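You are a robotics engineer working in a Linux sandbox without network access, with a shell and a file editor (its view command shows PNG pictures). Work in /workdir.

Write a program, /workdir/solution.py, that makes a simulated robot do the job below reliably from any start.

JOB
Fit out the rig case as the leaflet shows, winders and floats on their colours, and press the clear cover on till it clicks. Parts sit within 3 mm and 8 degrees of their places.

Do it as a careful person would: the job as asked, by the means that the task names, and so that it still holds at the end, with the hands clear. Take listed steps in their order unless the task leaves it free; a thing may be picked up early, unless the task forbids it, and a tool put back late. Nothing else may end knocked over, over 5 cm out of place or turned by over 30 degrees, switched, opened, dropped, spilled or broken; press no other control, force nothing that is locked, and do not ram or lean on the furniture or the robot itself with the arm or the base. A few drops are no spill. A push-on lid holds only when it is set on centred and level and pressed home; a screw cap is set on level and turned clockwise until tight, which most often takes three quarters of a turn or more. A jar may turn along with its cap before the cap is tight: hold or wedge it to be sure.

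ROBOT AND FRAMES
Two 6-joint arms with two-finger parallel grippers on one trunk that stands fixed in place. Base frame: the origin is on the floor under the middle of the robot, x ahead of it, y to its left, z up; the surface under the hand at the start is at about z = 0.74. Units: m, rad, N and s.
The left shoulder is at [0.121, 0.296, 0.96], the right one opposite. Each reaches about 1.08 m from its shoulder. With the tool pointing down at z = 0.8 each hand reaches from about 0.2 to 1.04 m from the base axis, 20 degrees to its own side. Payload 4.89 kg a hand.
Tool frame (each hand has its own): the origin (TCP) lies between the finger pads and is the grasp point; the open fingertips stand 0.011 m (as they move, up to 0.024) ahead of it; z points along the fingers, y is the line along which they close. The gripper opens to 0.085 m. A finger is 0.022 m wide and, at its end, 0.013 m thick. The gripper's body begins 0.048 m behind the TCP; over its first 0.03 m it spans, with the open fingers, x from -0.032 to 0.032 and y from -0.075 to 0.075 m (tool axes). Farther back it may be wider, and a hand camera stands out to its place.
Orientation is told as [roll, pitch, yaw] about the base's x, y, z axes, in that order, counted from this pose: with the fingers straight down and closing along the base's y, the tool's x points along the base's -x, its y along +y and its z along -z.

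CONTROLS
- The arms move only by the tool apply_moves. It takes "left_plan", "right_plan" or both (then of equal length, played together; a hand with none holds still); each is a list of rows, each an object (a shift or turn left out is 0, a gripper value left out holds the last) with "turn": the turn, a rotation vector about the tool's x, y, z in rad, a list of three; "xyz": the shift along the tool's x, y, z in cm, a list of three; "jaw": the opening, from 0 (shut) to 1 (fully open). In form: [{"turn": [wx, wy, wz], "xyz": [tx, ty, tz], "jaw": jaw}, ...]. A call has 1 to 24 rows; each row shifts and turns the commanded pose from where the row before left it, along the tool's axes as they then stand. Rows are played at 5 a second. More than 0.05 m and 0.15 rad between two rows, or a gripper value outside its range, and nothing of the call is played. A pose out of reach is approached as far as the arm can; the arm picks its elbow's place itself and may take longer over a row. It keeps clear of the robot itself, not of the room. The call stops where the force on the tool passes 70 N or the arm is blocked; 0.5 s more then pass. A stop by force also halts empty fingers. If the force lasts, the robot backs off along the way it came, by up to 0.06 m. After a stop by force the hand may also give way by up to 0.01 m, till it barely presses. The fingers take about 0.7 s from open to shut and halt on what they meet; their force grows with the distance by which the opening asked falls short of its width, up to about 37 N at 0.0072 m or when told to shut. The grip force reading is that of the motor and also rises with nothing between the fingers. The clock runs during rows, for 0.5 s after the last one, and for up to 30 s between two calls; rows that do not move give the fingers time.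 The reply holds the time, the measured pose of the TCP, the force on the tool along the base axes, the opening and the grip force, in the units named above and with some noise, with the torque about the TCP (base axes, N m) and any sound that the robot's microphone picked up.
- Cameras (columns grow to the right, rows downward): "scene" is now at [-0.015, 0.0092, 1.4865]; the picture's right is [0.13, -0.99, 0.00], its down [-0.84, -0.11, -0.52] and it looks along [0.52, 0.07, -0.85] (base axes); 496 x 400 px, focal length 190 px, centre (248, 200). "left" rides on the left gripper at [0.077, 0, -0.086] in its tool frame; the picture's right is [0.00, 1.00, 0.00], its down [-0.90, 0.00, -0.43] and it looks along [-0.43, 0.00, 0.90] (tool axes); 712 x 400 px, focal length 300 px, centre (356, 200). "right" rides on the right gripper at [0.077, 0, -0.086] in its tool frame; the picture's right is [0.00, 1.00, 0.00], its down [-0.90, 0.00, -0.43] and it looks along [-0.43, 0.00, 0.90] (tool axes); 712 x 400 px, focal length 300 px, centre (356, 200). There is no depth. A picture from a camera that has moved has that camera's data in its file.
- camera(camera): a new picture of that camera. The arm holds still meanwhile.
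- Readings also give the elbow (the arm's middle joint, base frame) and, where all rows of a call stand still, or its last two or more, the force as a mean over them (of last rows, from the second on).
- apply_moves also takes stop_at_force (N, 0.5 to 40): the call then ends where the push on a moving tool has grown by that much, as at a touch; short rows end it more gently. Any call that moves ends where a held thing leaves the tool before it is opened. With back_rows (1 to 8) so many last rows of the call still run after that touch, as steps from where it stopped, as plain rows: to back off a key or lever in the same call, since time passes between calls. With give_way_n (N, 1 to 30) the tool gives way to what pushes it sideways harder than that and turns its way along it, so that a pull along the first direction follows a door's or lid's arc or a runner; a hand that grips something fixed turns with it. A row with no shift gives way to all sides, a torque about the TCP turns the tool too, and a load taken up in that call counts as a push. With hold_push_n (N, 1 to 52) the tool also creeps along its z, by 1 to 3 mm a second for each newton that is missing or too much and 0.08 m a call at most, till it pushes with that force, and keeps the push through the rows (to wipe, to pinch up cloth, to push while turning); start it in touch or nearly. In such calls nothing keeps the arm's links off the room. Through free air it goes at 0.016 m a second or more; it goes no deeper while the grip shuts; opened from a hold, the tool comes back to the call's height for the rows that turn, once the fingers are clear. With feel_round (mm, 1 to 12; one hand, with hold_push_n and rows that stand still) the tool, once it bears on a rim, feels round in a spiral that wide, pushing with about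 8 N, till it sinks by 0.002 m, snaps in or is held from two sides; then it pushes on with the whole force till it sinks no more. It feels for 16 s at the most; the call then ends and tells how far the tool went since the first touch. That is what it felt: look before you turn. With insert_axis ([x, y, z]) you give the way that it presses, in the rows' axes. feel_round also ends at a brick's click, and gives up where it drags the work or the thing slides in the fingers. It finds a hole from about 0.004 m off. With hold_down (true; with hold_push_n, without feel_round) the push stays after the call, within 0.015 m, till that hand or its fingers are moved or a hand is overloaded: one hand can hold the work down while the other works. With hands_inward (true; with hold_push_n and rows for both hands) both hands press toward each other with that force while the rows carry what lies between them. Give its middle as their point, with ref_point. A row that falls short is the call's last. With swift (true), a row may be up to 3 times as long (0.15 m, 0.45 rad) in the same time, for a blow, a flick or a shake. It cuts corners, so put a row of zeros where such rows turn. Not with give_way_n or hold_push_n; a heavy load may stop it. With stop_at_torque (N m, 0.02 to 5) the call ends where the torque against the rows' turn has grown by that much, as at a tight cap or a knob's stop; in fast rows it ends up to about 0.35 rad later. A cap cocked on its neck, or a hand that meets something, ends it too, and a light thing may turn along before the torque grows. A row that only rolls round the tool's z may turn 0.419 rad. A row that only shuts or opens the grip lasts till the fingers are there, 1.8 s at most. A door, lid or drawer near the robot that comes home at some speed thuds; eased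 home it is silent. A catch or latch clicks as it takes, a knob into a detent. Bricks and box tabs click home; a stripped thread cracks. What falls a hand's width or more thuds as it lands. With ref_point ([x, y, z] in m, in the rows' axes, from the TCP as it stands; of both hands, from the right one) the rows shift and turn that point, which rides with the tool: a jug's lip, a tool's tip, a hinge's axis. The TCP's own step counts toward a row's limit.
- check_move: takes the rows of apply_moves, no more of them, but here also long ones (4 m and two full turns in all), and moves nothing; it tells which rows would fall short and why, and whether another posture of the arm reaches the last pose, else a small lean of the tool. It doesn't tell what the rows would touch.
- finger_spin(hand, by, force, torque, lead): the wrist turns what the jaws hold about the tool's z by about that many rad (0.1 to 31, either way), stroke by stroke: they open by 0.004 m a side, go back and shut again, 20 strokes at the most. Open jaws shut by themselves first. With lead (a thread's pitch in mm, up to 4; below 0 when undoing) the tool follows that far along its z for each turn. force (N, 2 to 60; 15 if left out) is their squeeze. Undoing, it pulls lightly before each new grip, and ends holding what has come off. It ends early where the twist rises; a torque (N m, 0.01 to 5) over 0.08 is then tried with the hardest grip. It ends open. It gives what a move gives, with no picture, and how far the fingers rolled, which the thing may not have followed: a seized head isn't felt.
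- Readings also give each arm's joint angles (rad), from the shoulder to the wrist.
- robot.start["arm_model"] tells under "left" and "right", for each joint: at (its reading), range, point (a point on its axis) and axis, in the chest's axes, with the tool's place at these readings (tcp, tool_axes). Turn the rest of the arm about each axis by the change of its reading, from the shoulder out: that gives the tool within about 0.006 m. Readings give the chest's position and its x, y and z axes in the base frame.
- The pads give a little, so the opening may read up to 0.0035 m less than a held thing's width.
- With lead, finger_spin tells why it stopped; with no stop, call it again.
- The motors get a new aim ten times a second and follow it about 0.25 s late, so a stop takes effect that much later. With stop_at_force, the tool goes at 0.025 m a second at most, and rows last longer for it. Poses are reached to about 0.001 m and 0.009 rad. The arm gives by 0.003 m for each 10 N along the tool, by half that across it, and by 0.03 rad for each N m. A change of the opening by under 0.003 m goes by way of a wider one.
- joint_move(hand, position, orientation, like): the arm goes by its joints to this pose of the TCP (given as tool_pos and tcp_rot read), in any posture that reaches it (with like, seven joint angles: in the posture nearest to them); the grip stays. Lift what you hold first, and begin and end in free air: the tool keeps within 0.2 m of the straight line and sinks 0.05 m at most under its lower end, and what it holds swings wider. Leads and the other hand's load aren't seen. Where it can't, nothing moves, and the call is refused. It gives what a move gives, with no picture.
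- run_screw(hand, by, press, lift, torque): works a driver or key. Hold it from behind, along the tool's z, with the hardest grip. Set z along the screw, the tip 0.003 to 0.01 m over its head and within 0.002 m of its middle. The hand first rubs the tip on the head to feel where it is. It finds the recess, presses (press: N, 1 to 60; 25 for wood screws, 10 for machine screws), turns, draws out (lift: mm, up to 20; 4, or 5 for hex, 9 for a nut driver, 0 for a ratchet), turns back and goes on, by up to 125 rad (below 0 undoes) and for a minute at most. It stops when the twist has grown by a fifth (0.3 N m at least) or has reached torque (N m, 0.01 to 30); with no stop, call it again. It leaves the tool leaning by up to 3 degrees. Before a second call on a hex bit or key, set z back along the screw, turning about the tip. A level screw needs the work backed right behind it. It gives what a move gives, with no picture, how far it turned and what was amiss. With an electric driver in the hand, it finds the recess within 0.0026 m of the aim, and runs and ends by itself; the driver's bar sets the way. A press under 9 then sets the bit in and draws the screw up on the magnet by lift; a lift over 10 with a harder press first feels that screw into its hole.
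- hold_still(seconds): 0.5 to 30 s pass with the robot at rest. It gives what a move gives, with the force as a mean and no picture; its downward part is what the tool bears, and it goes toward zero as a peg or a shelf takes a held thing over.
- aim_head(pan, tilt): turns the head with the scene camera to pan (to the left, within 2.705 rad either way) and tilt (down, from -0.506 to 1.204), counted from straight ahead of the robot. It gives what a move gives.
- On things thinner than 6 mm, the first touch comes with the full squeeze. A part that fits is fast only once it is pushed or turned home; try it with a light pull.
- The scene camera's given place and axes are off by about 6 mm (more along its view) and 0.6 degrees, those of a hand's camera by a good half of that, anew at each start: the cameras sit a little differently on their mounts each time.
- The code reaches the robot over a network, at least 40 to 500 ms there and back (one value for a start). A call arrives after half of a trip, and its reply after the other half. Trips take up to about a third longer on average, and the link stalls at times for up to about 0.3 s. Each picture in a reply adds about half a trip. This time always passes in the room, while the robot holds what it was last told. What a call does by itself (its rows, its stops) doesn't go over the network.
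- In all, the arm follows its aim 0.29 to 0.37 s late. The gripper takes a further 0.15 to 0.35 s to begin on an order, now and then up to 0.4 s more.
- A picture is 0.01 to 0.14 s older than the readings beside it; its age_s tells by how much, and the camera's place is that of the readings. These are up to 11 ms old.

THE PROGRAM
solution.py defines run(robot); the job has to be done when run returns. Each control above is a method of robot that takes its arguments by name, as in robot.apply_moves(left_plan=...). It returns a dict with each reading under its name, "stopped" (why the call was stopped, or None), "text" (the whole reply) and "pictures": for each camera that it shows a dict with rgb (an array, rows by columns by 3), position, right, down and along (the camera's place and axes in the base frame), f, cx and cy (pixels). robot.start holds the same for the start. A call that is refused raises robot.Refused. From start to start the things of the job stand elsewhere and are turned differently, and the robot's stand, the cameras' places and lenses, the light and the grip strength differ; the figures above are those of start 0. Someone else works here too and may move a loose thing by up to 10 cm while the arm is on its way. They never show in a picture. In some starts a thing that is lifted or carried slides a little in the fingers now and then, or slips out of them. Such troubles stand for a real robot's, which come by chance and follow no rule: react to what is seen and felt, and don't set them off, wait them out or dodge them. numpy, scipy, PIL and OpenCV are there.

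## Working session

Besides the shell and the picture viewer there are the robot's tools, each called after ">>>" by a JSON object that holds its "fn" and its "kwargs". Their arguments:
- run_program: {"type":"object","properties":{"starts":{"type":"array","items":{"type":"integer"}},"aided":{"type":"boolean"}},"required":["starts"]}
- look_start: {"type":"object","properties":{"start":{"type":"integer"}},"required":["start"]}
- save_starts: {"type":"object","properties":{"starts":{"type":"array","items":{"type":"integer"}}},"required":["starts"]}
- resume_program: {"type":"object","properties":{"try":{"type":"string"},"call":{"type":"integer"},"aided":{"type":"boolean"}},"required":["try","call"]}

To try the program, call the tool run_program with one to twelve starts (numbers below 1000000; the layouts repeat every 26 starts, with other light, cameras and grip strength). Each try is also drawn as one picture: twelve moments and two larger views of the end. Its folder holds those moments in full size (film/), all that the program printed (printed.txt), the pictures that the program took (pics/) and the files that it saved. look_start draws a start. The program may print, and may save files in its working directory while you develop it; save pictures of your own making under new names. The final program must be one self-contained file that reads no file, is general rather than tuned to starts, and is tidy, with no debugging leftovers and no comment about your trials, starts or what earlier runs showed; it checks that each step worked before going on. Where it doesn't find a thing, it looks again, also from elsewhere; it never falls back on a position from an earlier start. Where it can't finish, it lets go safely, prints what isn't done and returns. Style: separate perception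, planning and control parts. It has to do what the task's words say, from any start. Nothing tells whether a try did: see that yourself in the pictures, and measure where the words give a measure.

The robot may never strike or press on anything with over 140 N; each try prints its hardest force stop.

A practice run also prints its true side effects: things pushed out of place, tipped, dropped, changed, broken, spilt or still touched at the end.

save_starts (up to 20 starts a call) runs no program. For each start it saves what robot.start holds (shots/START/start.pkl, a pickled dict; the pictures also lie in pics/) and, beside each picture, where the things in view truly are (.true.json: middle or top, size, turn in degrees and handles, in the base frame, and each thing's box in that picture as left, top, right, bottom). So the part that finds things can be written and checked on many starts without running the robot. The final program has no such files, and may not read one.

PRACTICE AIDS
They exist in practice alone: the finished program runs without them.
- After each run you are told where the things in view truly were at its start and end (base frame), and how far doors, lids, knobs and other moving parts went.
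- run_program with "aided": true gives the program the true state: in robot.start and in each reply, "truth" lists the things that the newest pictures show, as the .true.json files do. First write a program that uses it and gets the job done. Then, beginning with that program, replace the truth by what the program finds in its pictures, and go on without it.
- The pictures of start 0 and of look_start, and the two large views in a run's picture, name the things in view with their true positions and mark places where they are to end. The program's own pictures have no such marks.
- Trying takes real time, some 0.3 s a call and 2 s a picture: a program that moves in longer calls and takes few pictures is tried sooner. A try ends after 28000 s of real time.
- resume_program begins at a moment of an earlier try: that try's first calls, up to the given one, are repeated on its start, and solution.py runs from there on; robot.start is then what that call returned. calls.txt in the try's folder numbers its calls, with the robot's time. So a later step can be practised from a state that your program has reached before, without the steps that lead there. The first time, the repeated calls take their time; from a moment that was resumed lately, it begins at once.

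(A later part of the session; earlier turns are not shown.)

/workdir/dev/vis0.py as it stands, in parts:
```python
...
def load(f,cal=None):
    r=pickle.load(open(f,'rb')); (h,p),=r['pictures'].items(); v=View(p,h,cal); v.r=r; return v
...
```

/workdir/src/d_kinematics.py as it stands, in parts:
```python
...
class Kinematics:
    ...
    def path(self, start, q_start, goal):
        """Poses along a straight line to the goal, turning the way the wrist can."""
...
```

```bash
cd /workdir && ls && ls runs dev src && cat src/a_geometry.py src/d_kinematics.py
```

```text
dev
pics
runs
shots
solution.py
src
start0
tab.py
dev:
ba.py
ba2.py
base.py
collect.py
exp.py
mont.py
t1.py
t2.py
t3.py
t4.py
t5.py
up.py
vis0.py

runs:
002_start1
004_start0
005_start0
006_start0
006_start24
006_start5
007_start0
007_start3
008_start24
009_start27
009_start43
010_start27
011_start26
011_start28
011_start30
011_start31
011_start34
011_start38
011_start39
011_start40
011_start41
011_start48
011_start50

src:
a_geometry.py
d_kinematics.py
import itertools

import cv2
import numpy as np
from scipy.spatial.transform import Rotation

MM = 1e-3
UP = np.array([0.0, 0.0, 1.0])
TOOL_DOWN = np.diag([-1.0, 1.0, -1.0])
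HANDS = ("left", "right")


# ---------------------------------------------------------------- geometry

def unit(v):
    v = np.asarray(v, float)
    return v / np.maximum(np.linalg.norm(v, axis=-1, keepdims=True), 1e-12)


def wrap(angle):
    return (angle + np.pi) % (2 * np.pi) - np.pi


def turn(vector):
    """Rotation matrix (or a stack of them) of a rotation vector."""
    return Rotation.from_rotvec(vector).as_matrix()


def turn_vector(matrix):
    return Rotation.from_matrix(matrix).as_rotvec()


def yawed(angle):
    return turn(np.multiply.outer(angle, UP))


def swing(source, target):
    """Rotation vector of the shortest turn from one direction to another."""
    axis = np.cross(source, target)
    sine = np.linalg.norm(axis)
    if sine < 1e-9:
        if np.dot(source, target) > 0:
            return np.zeros(3)
        return np.pi * unit(np.cross(source, np.eye(3)[np.argmin(np.abs(source))]))
    return axis / sine * np.arctan2(sine, np.dot(source, target))


def angle_between(a, b):
    return float(np.arccos(np.clip(np.dot(unit(a), unit(b)), -1, 1)))


class Pose:
    """A rigid placement: origin p and axes R (as columns)."""

    def __init__(self, p=(0, 0, 0), R=None):
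        self.p = np.array(p, float)
        self.R = np.eye(3) if R is None else np.array(R, float)

    def __matmul__(self, other):
        return Pose(self.p + self.R @ other.p, self.R @ other.R)

    def inverse(self):
        return Pose(-self.R.T @ self.p, self.R.T)

    def outward(self, points):
        """Own coordinates to outer ones."""
        return np.asarray(points) @ self.R.T + self.p

    def inward(self, points):
        return (np.asarray(points) - self.p) @ self.R

    def shifted(self, shift):
        return Pose(self.p + shift, self.R)

    def nudged(self, step):
        """Shifted by step[:3] and turned about its origin by step[3:]."""
        return Pose(self.p + step[:3], turn(step[3:]) @ self.R)

    @property
    def axis(self):
        return self.R[:, 2]

    @property
    def yaw(self):
        return float(np.arctan2(self.R[1, 0], self.R[0, 0]))


def level_pose(x, y, z, yaw):
    return Pose([x, y, z], yawed(yaw))


# ---------------------------------------------------------------- planning: the arm

class Kinematics:
    """Forward and inverse kinematics of one arm, in the posture it starts in."""

    def __init__(self, model, chest):
        ranges = np.array(model["range"])
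        self.live = np.flatnonzero(ranges[:, 1] > ranges[:, 0])
        self.low, self.high = ranges[self.live].T
        self.home = np.array(model["at"])[self.live]
        self.points = chest.outward(np.array(model["point"])[self.live])
        self.axes = unit(np.array(model["axis"])[self.live] @ chest.R.T)
        self.tcp = chest.outward(model["tcp"])
        self.tool_axes = chest.R @ np.array(model["tool_axes"]).T
        self.foot = self.points[0]

    def forward(self, q):
        """Tool places and axes, joint points and joint axes for rows of joint angles."""
        R = np.broadcast_to(np.eye(3), (len(q), 3, 3))
        t = np.zeros((len(q), 3))
        points, axes = [], []
        for j in range(6):
            points.append(R @ self.points[j] + t)
            axes.append(R @ self.axes[j])
            R = R @ turn(np.outer(q[:, j] - self.home[j], self.axes[j]))
            t = points[-1] - R @ self.points[j]
        return R @ self.tcp + t, R @ self.tool_axes, np.stack(points, 1), np.stack(axes, 1)

    def inverse(self, poses):
        """Joint angles for the poses, and how far (rad) each stays inside the arm's limits."""
        places = np.array([pose.p for pose in poses])
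        frames = np.array([pose.R for pose in poses])
        bearing = lambda p: np.arctan2(p[..., 1] - self.foot[1], p[..., 0] - self.foot[0])
        q = np.tile(self.home, (len(poses), 1))
        q[:, 0] += self.axes[0, 2] * wrap(bearing(places) - bearing(self.tcp))
        _, R, _, axes = self.forward(q)
        rest = turn_vector(frames @ R.transpose(0, 2, 1))
        q[:, 5] += (rest * axes[:, 5]).sum(1)
        for _ in range(20):
            p, R, points, axes = self.forward(q)
            error = np.hstack([places - p, 0.3 * turn_vector(frames @ R.transpose(0, 2, 1))])
            miss = np.linalg.norm(error, axis=1)
            if miss.max() < 1e-4:
                break
            J = np.concatenate([np.cross(axes, p[:, None] - points), 0.3 * axes], 2)
            step = np.linalg.solve(J @ J.transpose(0, 2, 1) + 1e-4 * np.eye(6),
                                   J @ error[..., None])[..., 0]
            q += step / np.maximum(1, np.abs(step).max(1, keepdims=True) / 0.5)
        q[:, 5] = wrap(q[:, 5])
        room = np.minimum(q - self.low, self.high - q).min(1)
        room = np.minimum.reduce([room, q[:, 2] - 0.25, q[:, 4] - 0.3, np.pi - 0.3 - q[:, 4]])
        return q, np.where(miss < 1e-3, room, -1.0)

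    def path(self, start, q_start, goal):
        """Poses along a straight line to the goal, turning the way the wrist can."""
        q_goal = self.inverse([goal])[0][0]
        tilts = [swing(-UP, pose.axis) for pose in (start, goal)]
        yaws = [Pose(R=turn(-tilt) @ pose.R @ TOOL_DOWN.T).yaw
                for tilt, pose in zip(tilts, (start, goal))]
        change = q_goal - q_start
        by_joints = change[0] * self.axes[0, 2] + change[5] * self.axes[5, 2]
        spin = by_joints + wrap(yaws[1] - yaws[0] - by_joints)
        angle = np.hypot(spin, np.linalg.norm(tilts[1] - tilts[0]))
        count = int(max(1, np.ceil(np.linalg.norm(goal.p - start.p) / 0.045), np.ceil(angle / 0.125)))
        return [Pose(start.p + s * (goal.p - start.p),
                     turn(tilts[0] + s * (tilts[1] - tilts[0])) @ yawed(yaws[0] + s * spin) @ TOOL_DOWN)
                for s in np.arange(1, count + 1) / count]
```

```bash
cd /workdir && cat dev/collect.py dev/vis0.py dev/ba2.py dev/mont.py tab.py
```

```text
import pickle
CAM_P = np.array([0.077, 0, -0.086])
CAM_R = np.array([[0,1,0],[-0.9026,0,-0.4305],[-0.4305,0,0.9026]]).T
def run(robot):
    S={'r':robot.start}; out=[]
    chest=Pose(robot.start['chest position'],np.array(robot.start['chest axes']).T)
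    K={h:Kinematics(robot.start['arm_model'][h],chest) for h in HANDS}
    def tool(h): return Pose(S['r'][h+'_tool_pos'],Rotation.from_euler('xyz',S['r'][h+'_tcp_rot']).as_matrix()@TOOL_DOWN)
    cmd={h:tool(h) for h in HANDS}; T={}
    def note(r):
        for t in r.get('truth',[]): T[t['name']]=t
    note(robot.start)
    def go(h,*goals):
        poses=[]; a=cmd[h]; q=np.array(S['r'][h+'_joint angles'])[K[h].live]
        for g in goals:
            poses+=K[h].path(a,q,g); a=g; q=K[h].inverse([g])[0][0]
        rows=[]; a=cmd[h]
        for b in poses:
            d=a.inverse()@b; rows.append({'xyz':(d.p*100).tolist(),'turn':turn_vector(d.R).tolist()}); a=b
        last=rows.pop(); rows+=[{k:(np.array(v)*f).tolist() for k,v in last.items()} for f in ((0.6,0.3,0.1) if np.linalg.norm(last['turn'])<0.01 else (1,))]+[{}]*3
        for i in range(0,len(rows),24):
            S['r']=robot.apply_moves(**{h+'_plan':rows[i:i+24]})
        cmd[h]=a
        e=tool(h).inverse()@a
        if np.linalg.norm(e.p)>0.005 or np.linalg.norm(turn_vector(e.R))>0.02 or S['r']['stopped']:
            print('short',h,a.p.round(3),e.p.round(3),turn_vector(e.R).round(2),S['r']['stopped']); cmd[h]=tool(h)
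    def shot(h,tag):
        r=robot.camera(camera=h); note(r); t=tool(h)
        out.append(dict(tag=tag,hand=h,p=t.p,R=t.R,pic=r['pictures'][h],truth=r['truth'],width=S['r'][h+'_gripper_width']))
    def camera_pose(c,yaw,pitch):
        R=yawed(yaw)@turn([0,pitch,0])@TOOL_DOWN
        return Pose(np.array(c)-R@CAM_P,R)
    def ok(h,p): return K[h].inverse([p])[1][0]>0.08
    def park(h):
        s=1 if h=='left' else -1
        go(h,Pose([*cmd[h].p[:2],1.1],cmd[h].R),Pose([0.42,s*0.5,1.1],TOOL_DOWN),Pose([0.25,s*0.74,1.1],yawed(s*0.5)@TOOL_DOWN))
    def calib(h):
        c=np.array(T['rig case']['centre'])
        y0=wrap(2*(np.radians(T['rig case']['yaw'])+np.pi/2))/2
        for yaw,pitch,dist,off in[(0,0.3,0.2,0.04),(1.57,0.0,0.22,0.04),(-1.57,0.0,0.22,0.04),(0,-0.1,0.22,0.04)]:
            R=yawed(y0+yaw)@turn([0,pitch,0])@TOOL_DOWN; C=R@CAM_R
            p=Pose(c-C[:,2]*dist+C[:,1]*off-R@CAM_P,R)
            if ok(h,p): go(h,p); shot(h,'calib')
    park('left')
    for x,y in((0.42,-0.2),(0.5,-0.25)):
        go('right',camera_pose([x,y,1.25],0,0.44 if x<0.45 else 0.25)); shot('right','over')
    calib('right')
    c=T['clear cover']['centre']; y0=wrap(2*(np.radians(T['clear cover']['yaw'])+np.pi/2))/2
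    go('right',Pose([*cmd['right'].p[:2],0.92],cmd['right'].R))
    for y in (0,1.57):
        go('right',Pose([c[0],c[1],0.9],yawed(y0+y)@TOOL_DOWN)); shot('right','near clear cover')
    park('right')
    go('left',Pose([0.42,0.5,1.1],TOOL_DOWN),camera_pose([0.45,0.15,1.25],0,0.44)); shot('left','over')
    L=T['long divider']; yaw=np.radians(L['yaw'])+np.pi/2
    B=level_pose(L['centre'][0],L['centre'][1],0.74,yaw)@Pose([-0.02,0,0])
    for u,w in((-0.06,0.13),(0.07,0.13),(0.17,0.1),(0.17,-0.12),(0.07,-0.15),(-0.06,-0.15)):
        go('left',camera_pose(B.outward([u,w,0.36]),yaw,0.44)); shot('left','survey')
    go('left',Pose([*cmd['left'].p[:2],0.95],cmd['left'].R))
    calib('left')
    rng=np.random.default_rng(int(abs(robot.start['left_tool_pos'][0])*1e4))
    names=[n for n in T if any(k in n for k in('winder','sinker','float','tub','divider','cover'))]
    names.sort(key=lambda n:T[n]['centre'][1])
    for n in names:
        c=np.array(T[n]['centre']); h='left'
        if 'cover' in n: continue
        for k in range(20):
            y=rng.uniform(-1.5,1.5); z=0.9 if 'cover' in n else 0.865
            ps=[Pose([c[0],c[1],z],yawed(y+d)@TOOL_DOWN) for d in (0,rng.choice([-1.3,1.3]))]
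            if all(ok(h,p) and p.outward(CAM_P)[0]>0.19 for p in ps): break
        else: print('skip',n); continue
        go(h,Pose([*cmd[h].p[:2],0.9],cmd[h].R),Pose([c[0],c[1],0.9],ps[0].R),ps[0]); shot(h,'near '+n)
        go(h,ps[1]); shot(h,'near '+n)
    pickle.dump(dict(shots=out,truth=T,start=robot.start),open('data.pk','wb'))
import numpy as np, cv2, pickle, glob
from scipy.spatial.transform import Rotation as Rot
class View:
    def __init__(s,pic,hand,cal=None):
        s.rgb=pic['rgb']; s.hand=hand; s.f=pic['f']; s.cx=pic['cx']; s.cy=pic['cy']
        C=np.c_[pic['right'],pic['down'],pic['along']]
        u,_,vt=np.linalg.svd(C); s.C0=u@vt; s.c0=np.array(pic['position'],float)
        s.set(np.zeros(9) if cal is None else cal)
        s.gray=s.rgb.max(2).astype(np.float32)
    def set(s,cal):
        s.C=s.C0@Rot.from_rotvec(cal[3:6]).as_matrix(); s.c=s.c0+s.C0@cal[:3]; s.ff=s.f*(1+cal[6]); s.k=cal[7]
    def project(s,P):
        Q=(P-s.c)@s.C; xy=Q[...,:2]/Q[...,2:]
        xy=xy*(1+s.k*(xy**2).sum(-1,keepdims=True))
        return xy*s.ff+[s.cx-0.5,s.cy-0.5]
def load(f,cal=None):
    r=pickle.load(open(f,'rb')); (h,p),=r['pictures'].items(); v=View(p,h,cal); v.r=r; return v
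def remap(img,uv):
    uv=uv.astype(np.float32)
    return cv2.remap(img,uv[...,0],uv[...,1],cv2.INTER_CUBIC,borderMode=cv2.BORDER_REPLICATE)
def frame(x,y,yaw,z=0.74):
    return np.array([x,y,z]),Rot.from_euler('z',yaw).as_matrix()
def ortho(v,fr,z,xr,yr,res):
    X,Y=np.meshgrid(np.arange(xr[0],xr[1],res),np.arange(yr[1],yr[0],-res))
    P=np.stack([X,Y,X*0+z],-1)@fr[1].T+fr[0]
    return remap(v.rgb,v.project(P))
def grid(im,xr,yr,res,step=0.01):
    im=im.copy()
    for x in np.arange(np.ceil(xr[0]/step)*step,xr[1],step):
        u=int(round((x-xr[0])/res)); ov=im.copy(); cv2.line(ov,(u,0),(u,im.shape[0]),(255,255,0),1); im=cv2.addWeighted(ov,0.3,im,0.7,0); cv2.putText(im,f'{x*1000:.0f}',(u+1,12),0,0.4,(255,255,0))
    for y in np.arange(np.ceil(yr[0]/step)*step,yr[1],step):
        u=int(round((yr[1]-y)/res)); ov=im.copy(); cv2.line(ov,(0,u),(im.shape[1],u),(255,255,0),1); im=cv2.addWeighted(ov,0.3,im,0.7,0); cv2.putText(im,f'{y*1000:.0f}',(1,u-2),0,0.4,(255,255,0))
    return im
def save(f,im): cv2.imwrite(f,im[...,::-1])
import sys; sys.path.insert(0,'dev')
from ba import *
from base import pose,CAM_P,CAM_R
rings=np.array([[-92,-37,21,11],[-55,-37,21,13],[-14,-37,21,15],[51,-37,19,8],[93,-37,19,8],[88,37,17,25]])*1e-3
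def run(s,hand,x0,src):
    vs=[load(f) for f in sorted(glob.glob(f'runs/007_start{s}/{hand}*.pkl'))]
    for v in vs:
        p,R=pose(v.r['read'],hand); p0,Ra=pose(v.r['read0'],hand)
        if src=='print': print('settle',(p-p0)*1000,'cam-tool base',(v.c0-p-R@CAM_P)*1000,Rot.from_matrix(v.C0@CAM_R.T@R.T).as_rotvec()*1000)
        if src=='tool': v.c0=p+R@CAM_P; v.C0=R@CAM_R
    if src=='print': return
    M=fingermask(vs); x=np.r_[x0,np.zeros(7)]
    def un(x): return frame(*x[:4]),np.r_[x[4:10],0,0,x[10]]
    for it in range(5):
        fr,cal=un(x); obs=[]
        for v in vs:
            v.set(cal)
            uv=v.project(ringpts(rings,fr)).reshape(-1,2); n=v.project(ringpts(rings,fr,1e-4)).reshape(-1,2)-uv
            tg=np.roll(uv.reshape(6,-1,2),-1,1)-np.roll(uv.reshape(6,-1,2),1,1); tg=tg.reshape(-1,2)
            nn=np.c_[tg[:,1],-tg[:,0]]; nn*=np.sign((nn*n).sum(1))[:,None]/np.linalg.norm(nn,axis=1)[:,None]
            if it<2: uv=uv+coarse(v,rings,fr,M)
            e,ok=edges(v,uv,nn,3 if it<3 else 2,M); obs.append((e,nn,ok))
        def res(x,split=False):
            fr,cal=un(x); P=ringpts(rings,fr).reshape(-1,3); o=[]
            for v,(e,nn,ok) in zip(vs,obs):
                v.set(cal); o.append(((v.project(P)-e)*nn).sum(1)[ok]+cal[8])
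            return o if split else np.concatenate(o)
        x=least_squares(res,x,loss='cauchy',f_scale=0.3,x_scale=1e-3).x
    print(s,hand,src,x[:2]*1000,np.round(np.degrees(x[2]),2),np.round(x[3]*1000,2),x[4:]*1000,'\n   mad',np.array([np.median(np.abs(o)) for o in res(x,True)]))
for s,x0 in((0,[0.328,-0.082,np.radians(-92),0.74]),(3,[0.394,-0.155,np.radians(-85),0.74])):
    for hand in('right','left'):
        for src in (['print'] if s==0 else [])+['cam','tool']: run(s,hand,x0,src)
import sys
from PIL import Image, ImageDraw
out,cols,w=sys.argv[1],int(sys.argv[2]),int(sys.argv[3]); fs=sys.argv[4:]
ims=[Image.open(f).convert('RGB') for f in fs]
h=int(ims[0].height*w/ims[0].width)
W=Image.new('RGB',(cols*w,-(-len(ims)//cols)*h))
for i,(f,im) in enumerate(zip(fs,ims)):
    im=im.resize((w,h),Image.LANCZOS); ImageDraw.Draw(im).text((3,3),f.split('/')[-1][:-4],fill='yellow',font_size=13)
    W.paste(im,(i%cols*w,i//cols*h))
W.save(out)
import json,glob,pickle
T={}
for s in range(26):
    d={}
    for f in glob.glob(f'shots/{s}/pics/*.true.json'):
        for t in json.load(open(f))['things']: d[t['name']]=t
    T[s]=d
names=sorted({n for d in T.values() for n in d})
for n in names:
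    print(n)
    for s in range(26):
        t=T[s].get(n)
        if t: print('   ',s,t['centre'],t['size'],t['yaw'],t['tilt'],t['foot_top_z'], {k:v for k,v in t.items() if k not in('name','centre','size','yaw','tilt','foot_top_z','box')} or '')
```

```bash
cd /workdir && ls start0/pics runs/011_start26 && cat dev/ba.py && python -c "
import pickle
d=pickle.load(open('runs/011_start26/data.pk','rb'))
print([ (s['tag'],s['hand']) for s in d['shots']])
for n,t in d['truth'].items(): print(t)
print(d['start'].keys())
"
```

```text
runs/011_start26:
calls.txt
data.pk
film
film.png
pics
printed.txt
solution.py

start0/pics:
000_left.json
000_left.png
000_right.json
000_right.png
000_scene.json
000_scene.png
import sys; sys.path.insert(0,'dev')
from vis0 import *
from scipy.optimize import least_squares
np.set_printoptions(precision=2,suppress=True,linewidth=150)
rings0=np.array([[-92,-38,21,11],[-55,-38,21,13],[-14.5,-38,21,15],[49,-37,21,7.8],[90,-37,21,7.8],[84,35.5,16,24.5]])*1e-3
ang=np.arange(40)/40*2*np.pi
def ringpts(rings,fr,dr=0):
    P=np.stack([rings[:,0:1]+(rings[:,3:4]+dr)*np.cos(ang),rings[:,1:2]+(rings[:,3:4]+dr)*np.sin(ang),rings[:,2:3]+0*ang],-1)
    return P@fr[1].T+fr[0]
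def fingermask(vs):
    m=np.median([v.gray for v in vs],0); sd=np.max([v.gray for v in vs],0)
    M=np.zeros((400,712),np.uint8)
    cv2.fillPoly(M,[np.array([[0,400],[0,330],[150,300],[200,238],[260,238],[268,290],[225,400]]),np.array([[712,400],[712,330],[562,300],[512,238],[452,238],[444,290],[487,400]])],1)
    return M
def edges(v,uv,n,reach,M):
    t=np.arange(-reach,reach+0.01,0.25)
    pr=remap(v.gray,uv[:,None]+t[None,:,None]*n[:,None])
    g=-(pr[:,4:]-pr[:,:-4]); tt=t[2:-2]
    w=g*np.exp(-tt**2/(2*(reach*0.7)**2))
    i=w.argmax(1).clip(1,len(tt)-2); k=np.arange(len(uv))
    a,b,c=g[k,i-1],g[k,i],g[k,i+1]
    d=tt[i]+0.25*np.clip((a-c)/(2*(a-2*b+c)-1e-6),-1,1)
    ok=(b>8)&(uv[:,0]>3)&(uv[:,0]<709)&(uv[:,1]>3)&(uv[:,1]<397)
    ok&=M[uv[:,1].astype(int).clip(0,399),uv[:,0].astype(int).clip(0,711)]==0
    return uv+d[:,None]*n,ok
def coarse(v,rings,fr,M):
    uv=v.project(ringpts(rings,fr,-0.0012)).reshape(-1,2); uo=v.project(ringpts(rings,fr,0.002)).reshape(-1,2)
    g=cv2.GaussianBlur(v.gray,(0,0),0.8)
    ok=(uv[:,0]>3)&(uv[:,0]<709)&(uv[:,1]>3)&(uv[:,1]<397)&(M[uv[:,1].astype(int).clip(0,399),uv[:,0].astype(int).clip(0,711)]==0)
    D=np.stack(np.meshgrid(np.arange(-14,15),np.arange(-14,15)),-1).reshape(-1,1,2)
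    sc=np.clip(remap(g,uv[ok]+D)-remap(g,uo[ok]+D),-30,40).sum(1)
    return D[sc.argmax(),0]
def solve(s,hands,fr,free=(6,7),verbose=True):
    vs=[load(f) for h in hands for f in sorted(glob.glob(f'runs/006_start{s}/{h}*.pkl'))]
    M=fingermask(vs)
    x=np.r_[rings0.ravel(),np.zeros(9*len(hands))]
    def un(x): return x[:24].reshape(6,4),{h:x[24+9*i:33+9*i] for i,h in enumerate(hands)}
    for it in range(5):
        rings,cal=un(x); obs=[]
        for v in vs:
            v.set(cal[v.hand])
            uv=v.project(ringpts(rings,fr)).reshape(-1,2); n=v.project(ringpts(rings,fr,1e-4)).reshape(-1,2)-uv
            tg=np.roll(uv.reshape(6,-1,2),-1,1)-np.roll(uv.reshape(6,-1,2),1,1); tg=tg.reshape(-1,2)
            nn=np.c_[tg[:,1],-tg[:,0]]; nn*=np.sign((nn*n).sum(1))[:,None]/np.linalg.norm(nn,axis=1)[:,None]
            if it<2: uv=uv+coarse(v,rings,fr,M)
            e,ok=edges(v,uv,nn,3 if it<3 else 2,M); obs.append((e,nn,ok))
        def res(x,split=False):
            rings,cal=un(x); P=ringpts(rings,fr).reshape(-1,3); o=[]
            for v,(e,nn,ok) in zip(vs,obs):
                v.set(cal[v.hand]); o.append(((v.project(P)-e)*nn).sum(1)[ok]+cal[v.hand][8])
            if split: return o
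            pri=[c*np.r_[np.ones(6)*1,[1 if 6 in free else 1e4,1 if 7 in free else 1e4],1e-3] for c in cal.values()]
            return np.concatenate(o+pri)
        x=least_squares(res,x,loss='cauchy',f_scale=0.3,x_scale=1e-3).x
    rings,cal=un(x)
    if verbose:
        print(rings*1000); [print(h,c*1000) for h,c in cal.items()]
        print('mad',np.array([np.median(np.abs(o)) if len(o) else 0 for o in res(x,True)]))
    return rings,cal,vs
if __name__=='__main__':
  for s,fr in((0,frame(0.328,-0.082,np.radians(-92))),(5,frame(0.293,-0.236,np.radians(-87)))):
    for hands in(['right'],['left']):
      for free in((),(6,7)):
        print(s,hands,free); solve(s,hands,fr,free)
[('over', 'right'), ('over', 'right'), ('calib', 'right'), ('calib', 'right'), ('calib', 'right'), ('calib', 'right'), ('near clear cover', 'right'), ('near clear cover', 'right'), ('over', 'left'), ('survey', 'left'), ('survey', 'left'), ('survey', 'left'), ('survey', 'left'), ('survey', 'left'), ('survey', 'left'), ('calib', 'left'), ('calib', 'left'), ('calib', 'left'), ('calib', 'left'), ('near spare hook tub', 'left'), ('near spare hook tub', 'left'), ('near small sinker', 'left'), ('near small sinker', 'left'), ('near yellow rig winder', 'left'), ('near yellow rig winder', 'left'), ('near red rig winder', 'left'), ('near red rig winder', 'left'), ('near orange rig winder', 'left'), ('near orange rig winder', 'left'), ('near medium sinker', 'left'), ('near medium sinker', 'left'), ('near orange float', 'left'), ('near orange float', 'left'), ('near long divider', 'left'), ('near long divider', 'left'), ('near green rig winder', 'left'), ('near green rig winder', 'left'), ('near short divider', 'left'), ('near short divider', 'left'), ('near large sinker', 'left'), ('near large sinker', 'left'),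 ('near blue rig winder', 'left'), ('near blue rig winder', 'left'), ('near white float', 'left'), ('near white float', 'left')]
{'name': 'rig case', 'centre': [0.328, -0.082, 0.752], 'size': [0.247, 0.151, 0.024], 'yaw': -92.0, 'tilt': 0, 'foot_top_z': [0.74, 0.764]}
{'name': 'long divider', 'centre': [0.44, 0.245, 0.77], 'size': [0.231, 0.004, 0.042], 'yaw': -90.0, 'tilt': 0, 'foot_top_z': [0.749, 0.791]}
{'name': 'short divider', 'centre': [0.315, 0.315, 0.77], 'size': [0.065, 0.004, 0.042], 'yaw': -90.0, 'tilt': 0, 'foot_top_z': [0.749, 0.791]}
{'name': 'red rig winder', 'centre': [0.474, 0.18, 0.775], 'size': [0.016, 0.052, 0.052], 'yaw': -166.0, 'tilt': 0, 'foot_top_z': [0.749, 0.801]}
{'name': 'orange rig winder', 'centre': [0.318, 0.199, 0.775], 'size': [0.016, 0.052, 0.052], 'yaw': -172.0, 'tilt': 0, 'foot_top_z': [0.749, 0.801]}
{'name': 'yellow rig winder', 'centre': [0.624, 0.138, 0.766], 'size': [0.016, 0.052, 0.052], 'yaw': 136.0, 'tilt': 0, 'foot_top_z': [0.74, 0.792]}
{'name': 'green rig winder', 'centre': [0.253, 0.295, 0.766], 'size': [0.016, 0.052, 0.052], 'yaw': -179.0, 'tilt': 0, 'foot_top_z': [0.74, 0.792]}
{'name': 'blue rig winder', 'centre': [0.527, 0.404, 0.775], 'size': [0.016, 0.052, 0.052], 'yaw': 24.0, 'tilt': 0, 'foot_top_z': [0.749, 0.801]}
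{'name': 'spare hook tub', 'centre': [0.504, 0.077, 0.766], 'size': [0.042, 0.042, 0.034], 'yaw': 20.0, 'tilt': 0, 'foot_top_z': [0.749, 0.783]}
{'name': 'medium sinker', 'centre': [0.248, 0.216, 0.76], 'size': [0.018, 0.018, 0.04], 'yaw': 73.0, 'tilt': 0, 'foot_top_z': [0.74, 0.78]}
{'name': 'large sinker', 'centre': [0.377, 0.344, 0.771], 'size': [0.022, 0.022, 0.044], 'yaw': 43.0, 'tilt': 0, 'foot_top_z': [0.749, 0.793]}
{'name': 'orange float', 'centre': [0.376, 0.231, 0.776], 'size': [0.025, 0.025, 0.054], 'yaw': 179.0, 'tilt': 0, 'foot_top_z': [0.749, 0.803]}
{'name': 'white float', 'centre': [0.465, 0.44, 0.767], 'size': [0.025, 0.025, 0.054], 'yaw': 144.0, 'tilt': 0, 'foot_top_z': [0.74, 0.794]}
{'name': 'clear cover', 'centre': [0.52, -0.098, 0.782], 'size': [0.247, 0.151, 0.084], 'yaw': -97.0, 'tilt': 0, 'foot_top_z': [0.74, 0.824]}
{'name': 'case parts board', 'centre': [0.42, 0.245, 0.753], 'size': [0.34, 0.28, 0.027], 'yaw': -90.0, 'tilt': 0, 'foot_top_z': [0.74, 0.767]}
{'name': 'case leaflet', 'centre': [0.778, 0.092, 0.873], 'size': [0.42, 0.193, 0.265], 'yaw': -93.0, 'tilt': 0, 'foot_top_z': [0.74, 1.005]}
{'name': 'small sinker', 'centre': [0.262, 0.078, 0.758], 'size': [0.014, 0.014, 0.036], 'yaw': -156.0, 'tilt': 0, 'foot_top_z': [0.74, 0.776]}
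{'name': 'red beaded hook', 'centre': [0.509, -0.412, 0.756], 'size': [0.067, 0.033, 0.014], 'yaw': -76.0, 'tilt': 0, 'foot_top_z': [0.749, 0.763]}
{'name': 'yellow beaded hook', 'centre': [0.327, -0.408, 0.756], 'size': [0.067, 0.033, 0.014], 'yaw': -82.0, 'tilt': 0, 'foot_top_z': [0.749, 0.763]}
{'name': 'blue beaded hook', 'centre': [0.412, -0.426, 0.756], 'size': [0.067, 0.033, 0.014], 'yaw': -96.0, 'tilt': 0, 'foot_top_z': [0.749, 0.763]}
{'name': 'yellow lead weight', 'centre': [0.346, -0.597, 0.757], 'size': [0.045, 0.018, 0.016], 'yaw': -104.0, 'tilt': 0, 'foot_top_z': [0.749, 0.765]}
dict_keys(['stopped', 'text', 'time', 'left_tool_pos', 'left_tcp_rot', 'left_force', 'left_torque', 'left_gripper_width', 'left_gripper_force', 'left_joint angles', 'left_elbow', 'right_tool_pos', 'right_tcp_rot', 'right_force', 'right_torque', 'right_gripper_width', 'right_gripper_force', 'right_joint angles', 'right_elbow', 'chest position', 'chest axes', 'head pan, tilt', 'truth', 'pictures', 'arm_model'])
```

View /workdir/start0/pics/000_scene.png

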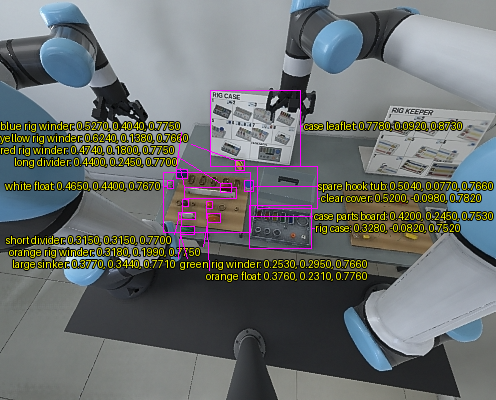

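```bash
cd /workdir && cat > dev/ds.py <<'EOF'
import pickle,glob,numpy as np,cv2
def runs():
    return {int(f.split('start')[1].split('/')[0]):f for f in sorted(glob.glob('/workdir/runs/009_*/data.pk')+glob.glob('/workdir/runs/011_*/data.pk'))}
_c={}
def load(s):
    if s not in _c: _c[s]=pickle.load(open(runs()[s],'rb'))
    return _c[s]
def mont(ims,cols,out,w=None,labels=None):
    if w: ims=[cv2.resize(i,(w,int(i.shape[0]*w/i.shape[1])),interpolation=cv2.INTER_AREA if w<i.shape[1] else cv2.INTER_CUBIC) for i in ims]
    h=max(i.shape[0] for i in ims); w=max(i.shape[1] for i in ims)
    W=np.zeros((-(-len(ims)//cols)*h,cols*w,3),np.uint8)
    for k,i in enumerate(ims):
        i=np.ascontiguousarray(i)
        if i.ndim==2: i=np.dstack([i]*3)
        i=i.astype(np.uint8).copy()
        if labels: cv2.putText(i,str(labels[k]),(2,12),0,0.42,(255,255,0),1)
        W[k//cols*h:k//cols*h+i.shape[0],k%cols*w:k%cols*w+i.shape[1]]=i
    cv2.imwrite(out,W[...,::-1])
EOF
mkdir -p v; python -c "
import sys; sys.path.insert(0,'dev')
from ds import *
d=load(30)
s=[x for x in d['shots'] if x['tag'] in('over','survey')]
mont([x['pic']['rgb'] for x in s[:6]],2,'v/a.png')
"
```

```text
(no output)
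```

View /workdir/v/a.png

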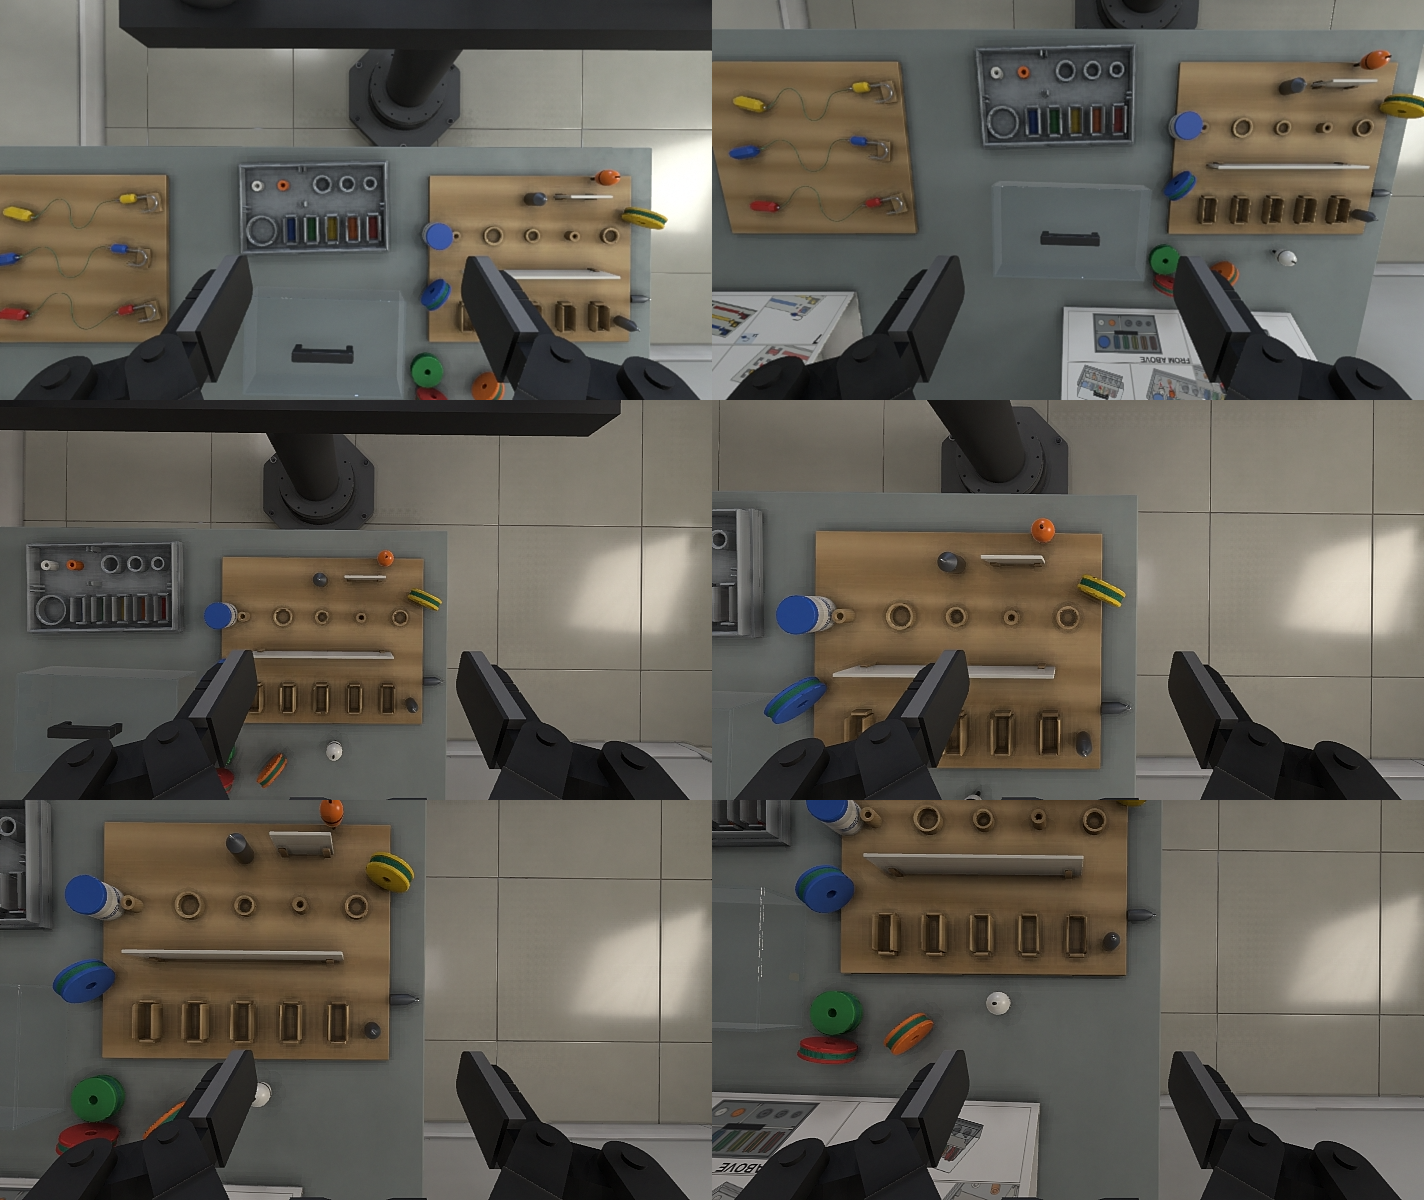

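```bash
cd /workdir && python -c "
import sys; sys.path.insert(0,'dev')
from ds import *
for s in (30,43):
    d=load(s)
    x=[x for x in d['shots'] if x['tag'].startswith('near')]
    mont([a['pic']['rgb'][90:330,216:496] for a in x],6,f'v/n{s}.png',labels=[a['tag'][5:] for a in x])
"
```

```text
(no output)
```

View /workdir/v/n30.png

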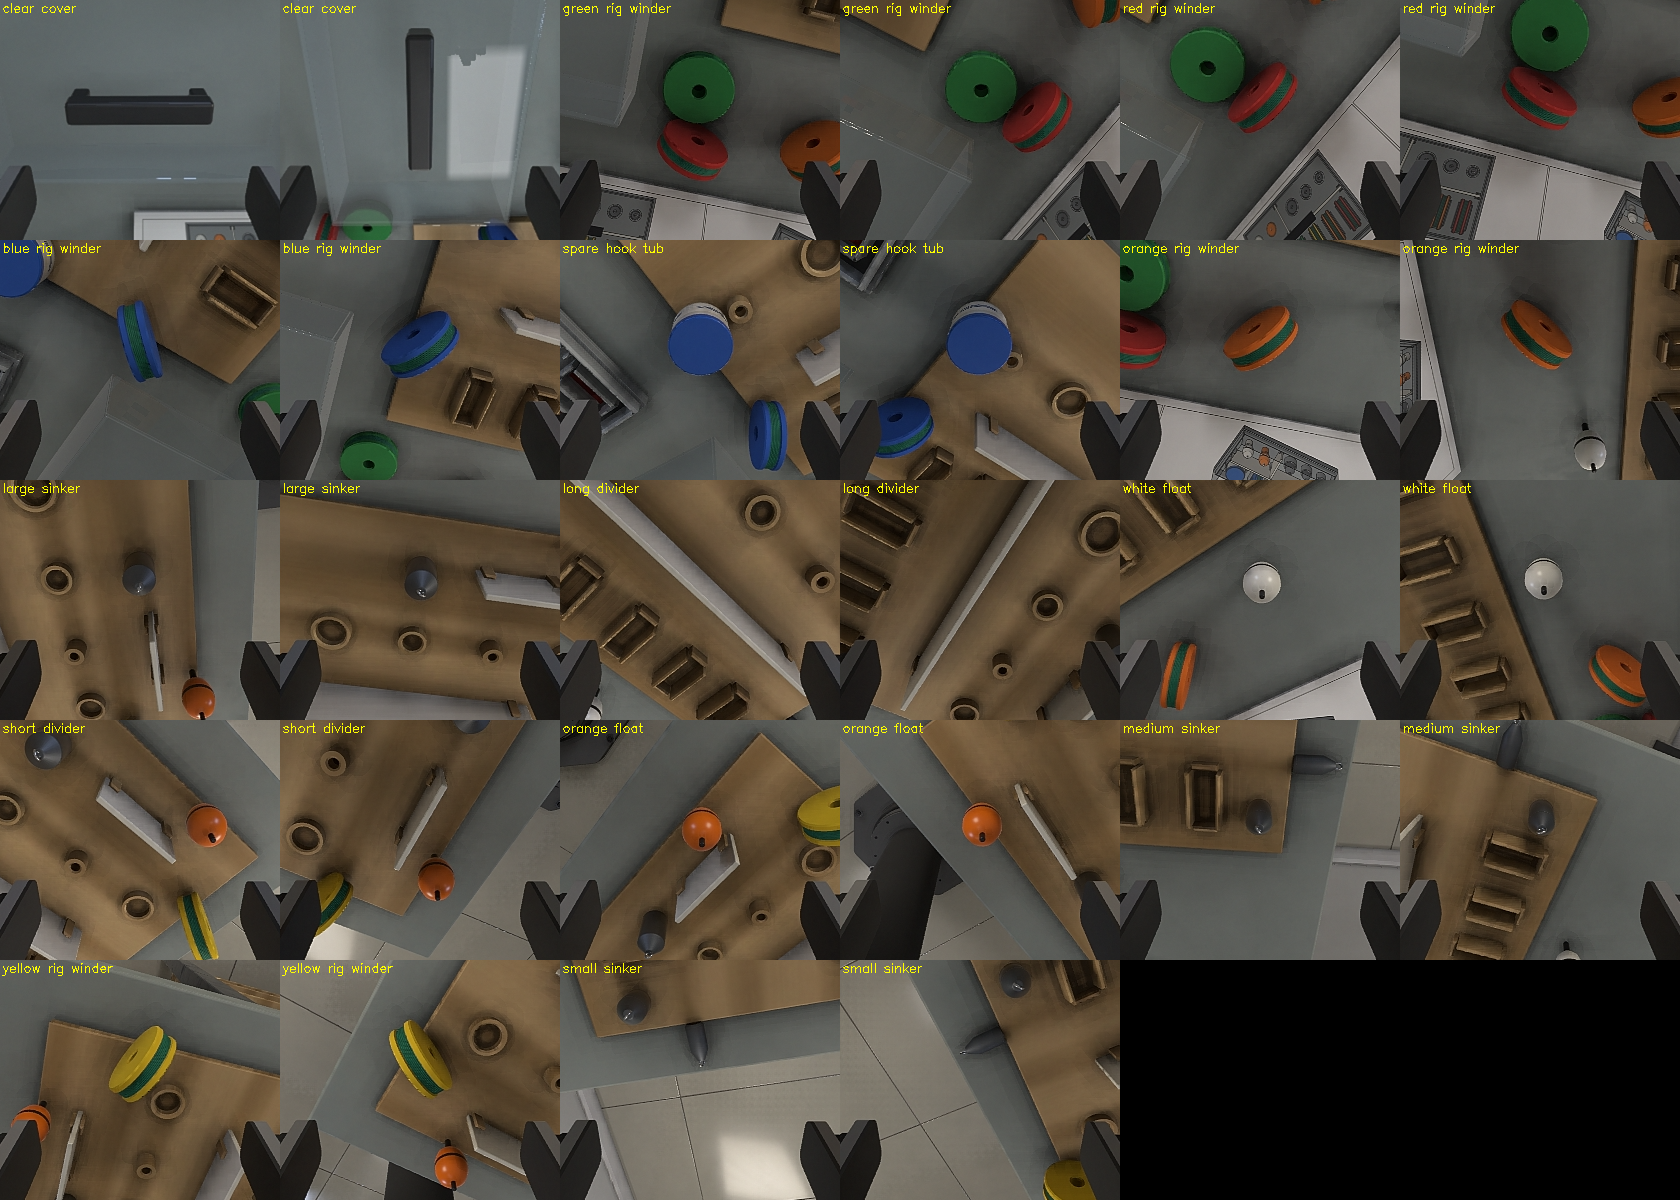

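```bash
cd /workdir && python -c "
import sys; sys.path.insert(0,'dev')
from ds import *
ims=[]
for s in (26,38):
    d=load(s)
    x=[x for x in d['shots'] if x['tag']=='calib']
    ims+=[x[0]['pic']['rgb'][20:290,136:576],x[3]['pic']['rgb'][20:290,136:576]]
mont(ims,2,'v/a.png',w=880)
"
```

```text
(no output)
```

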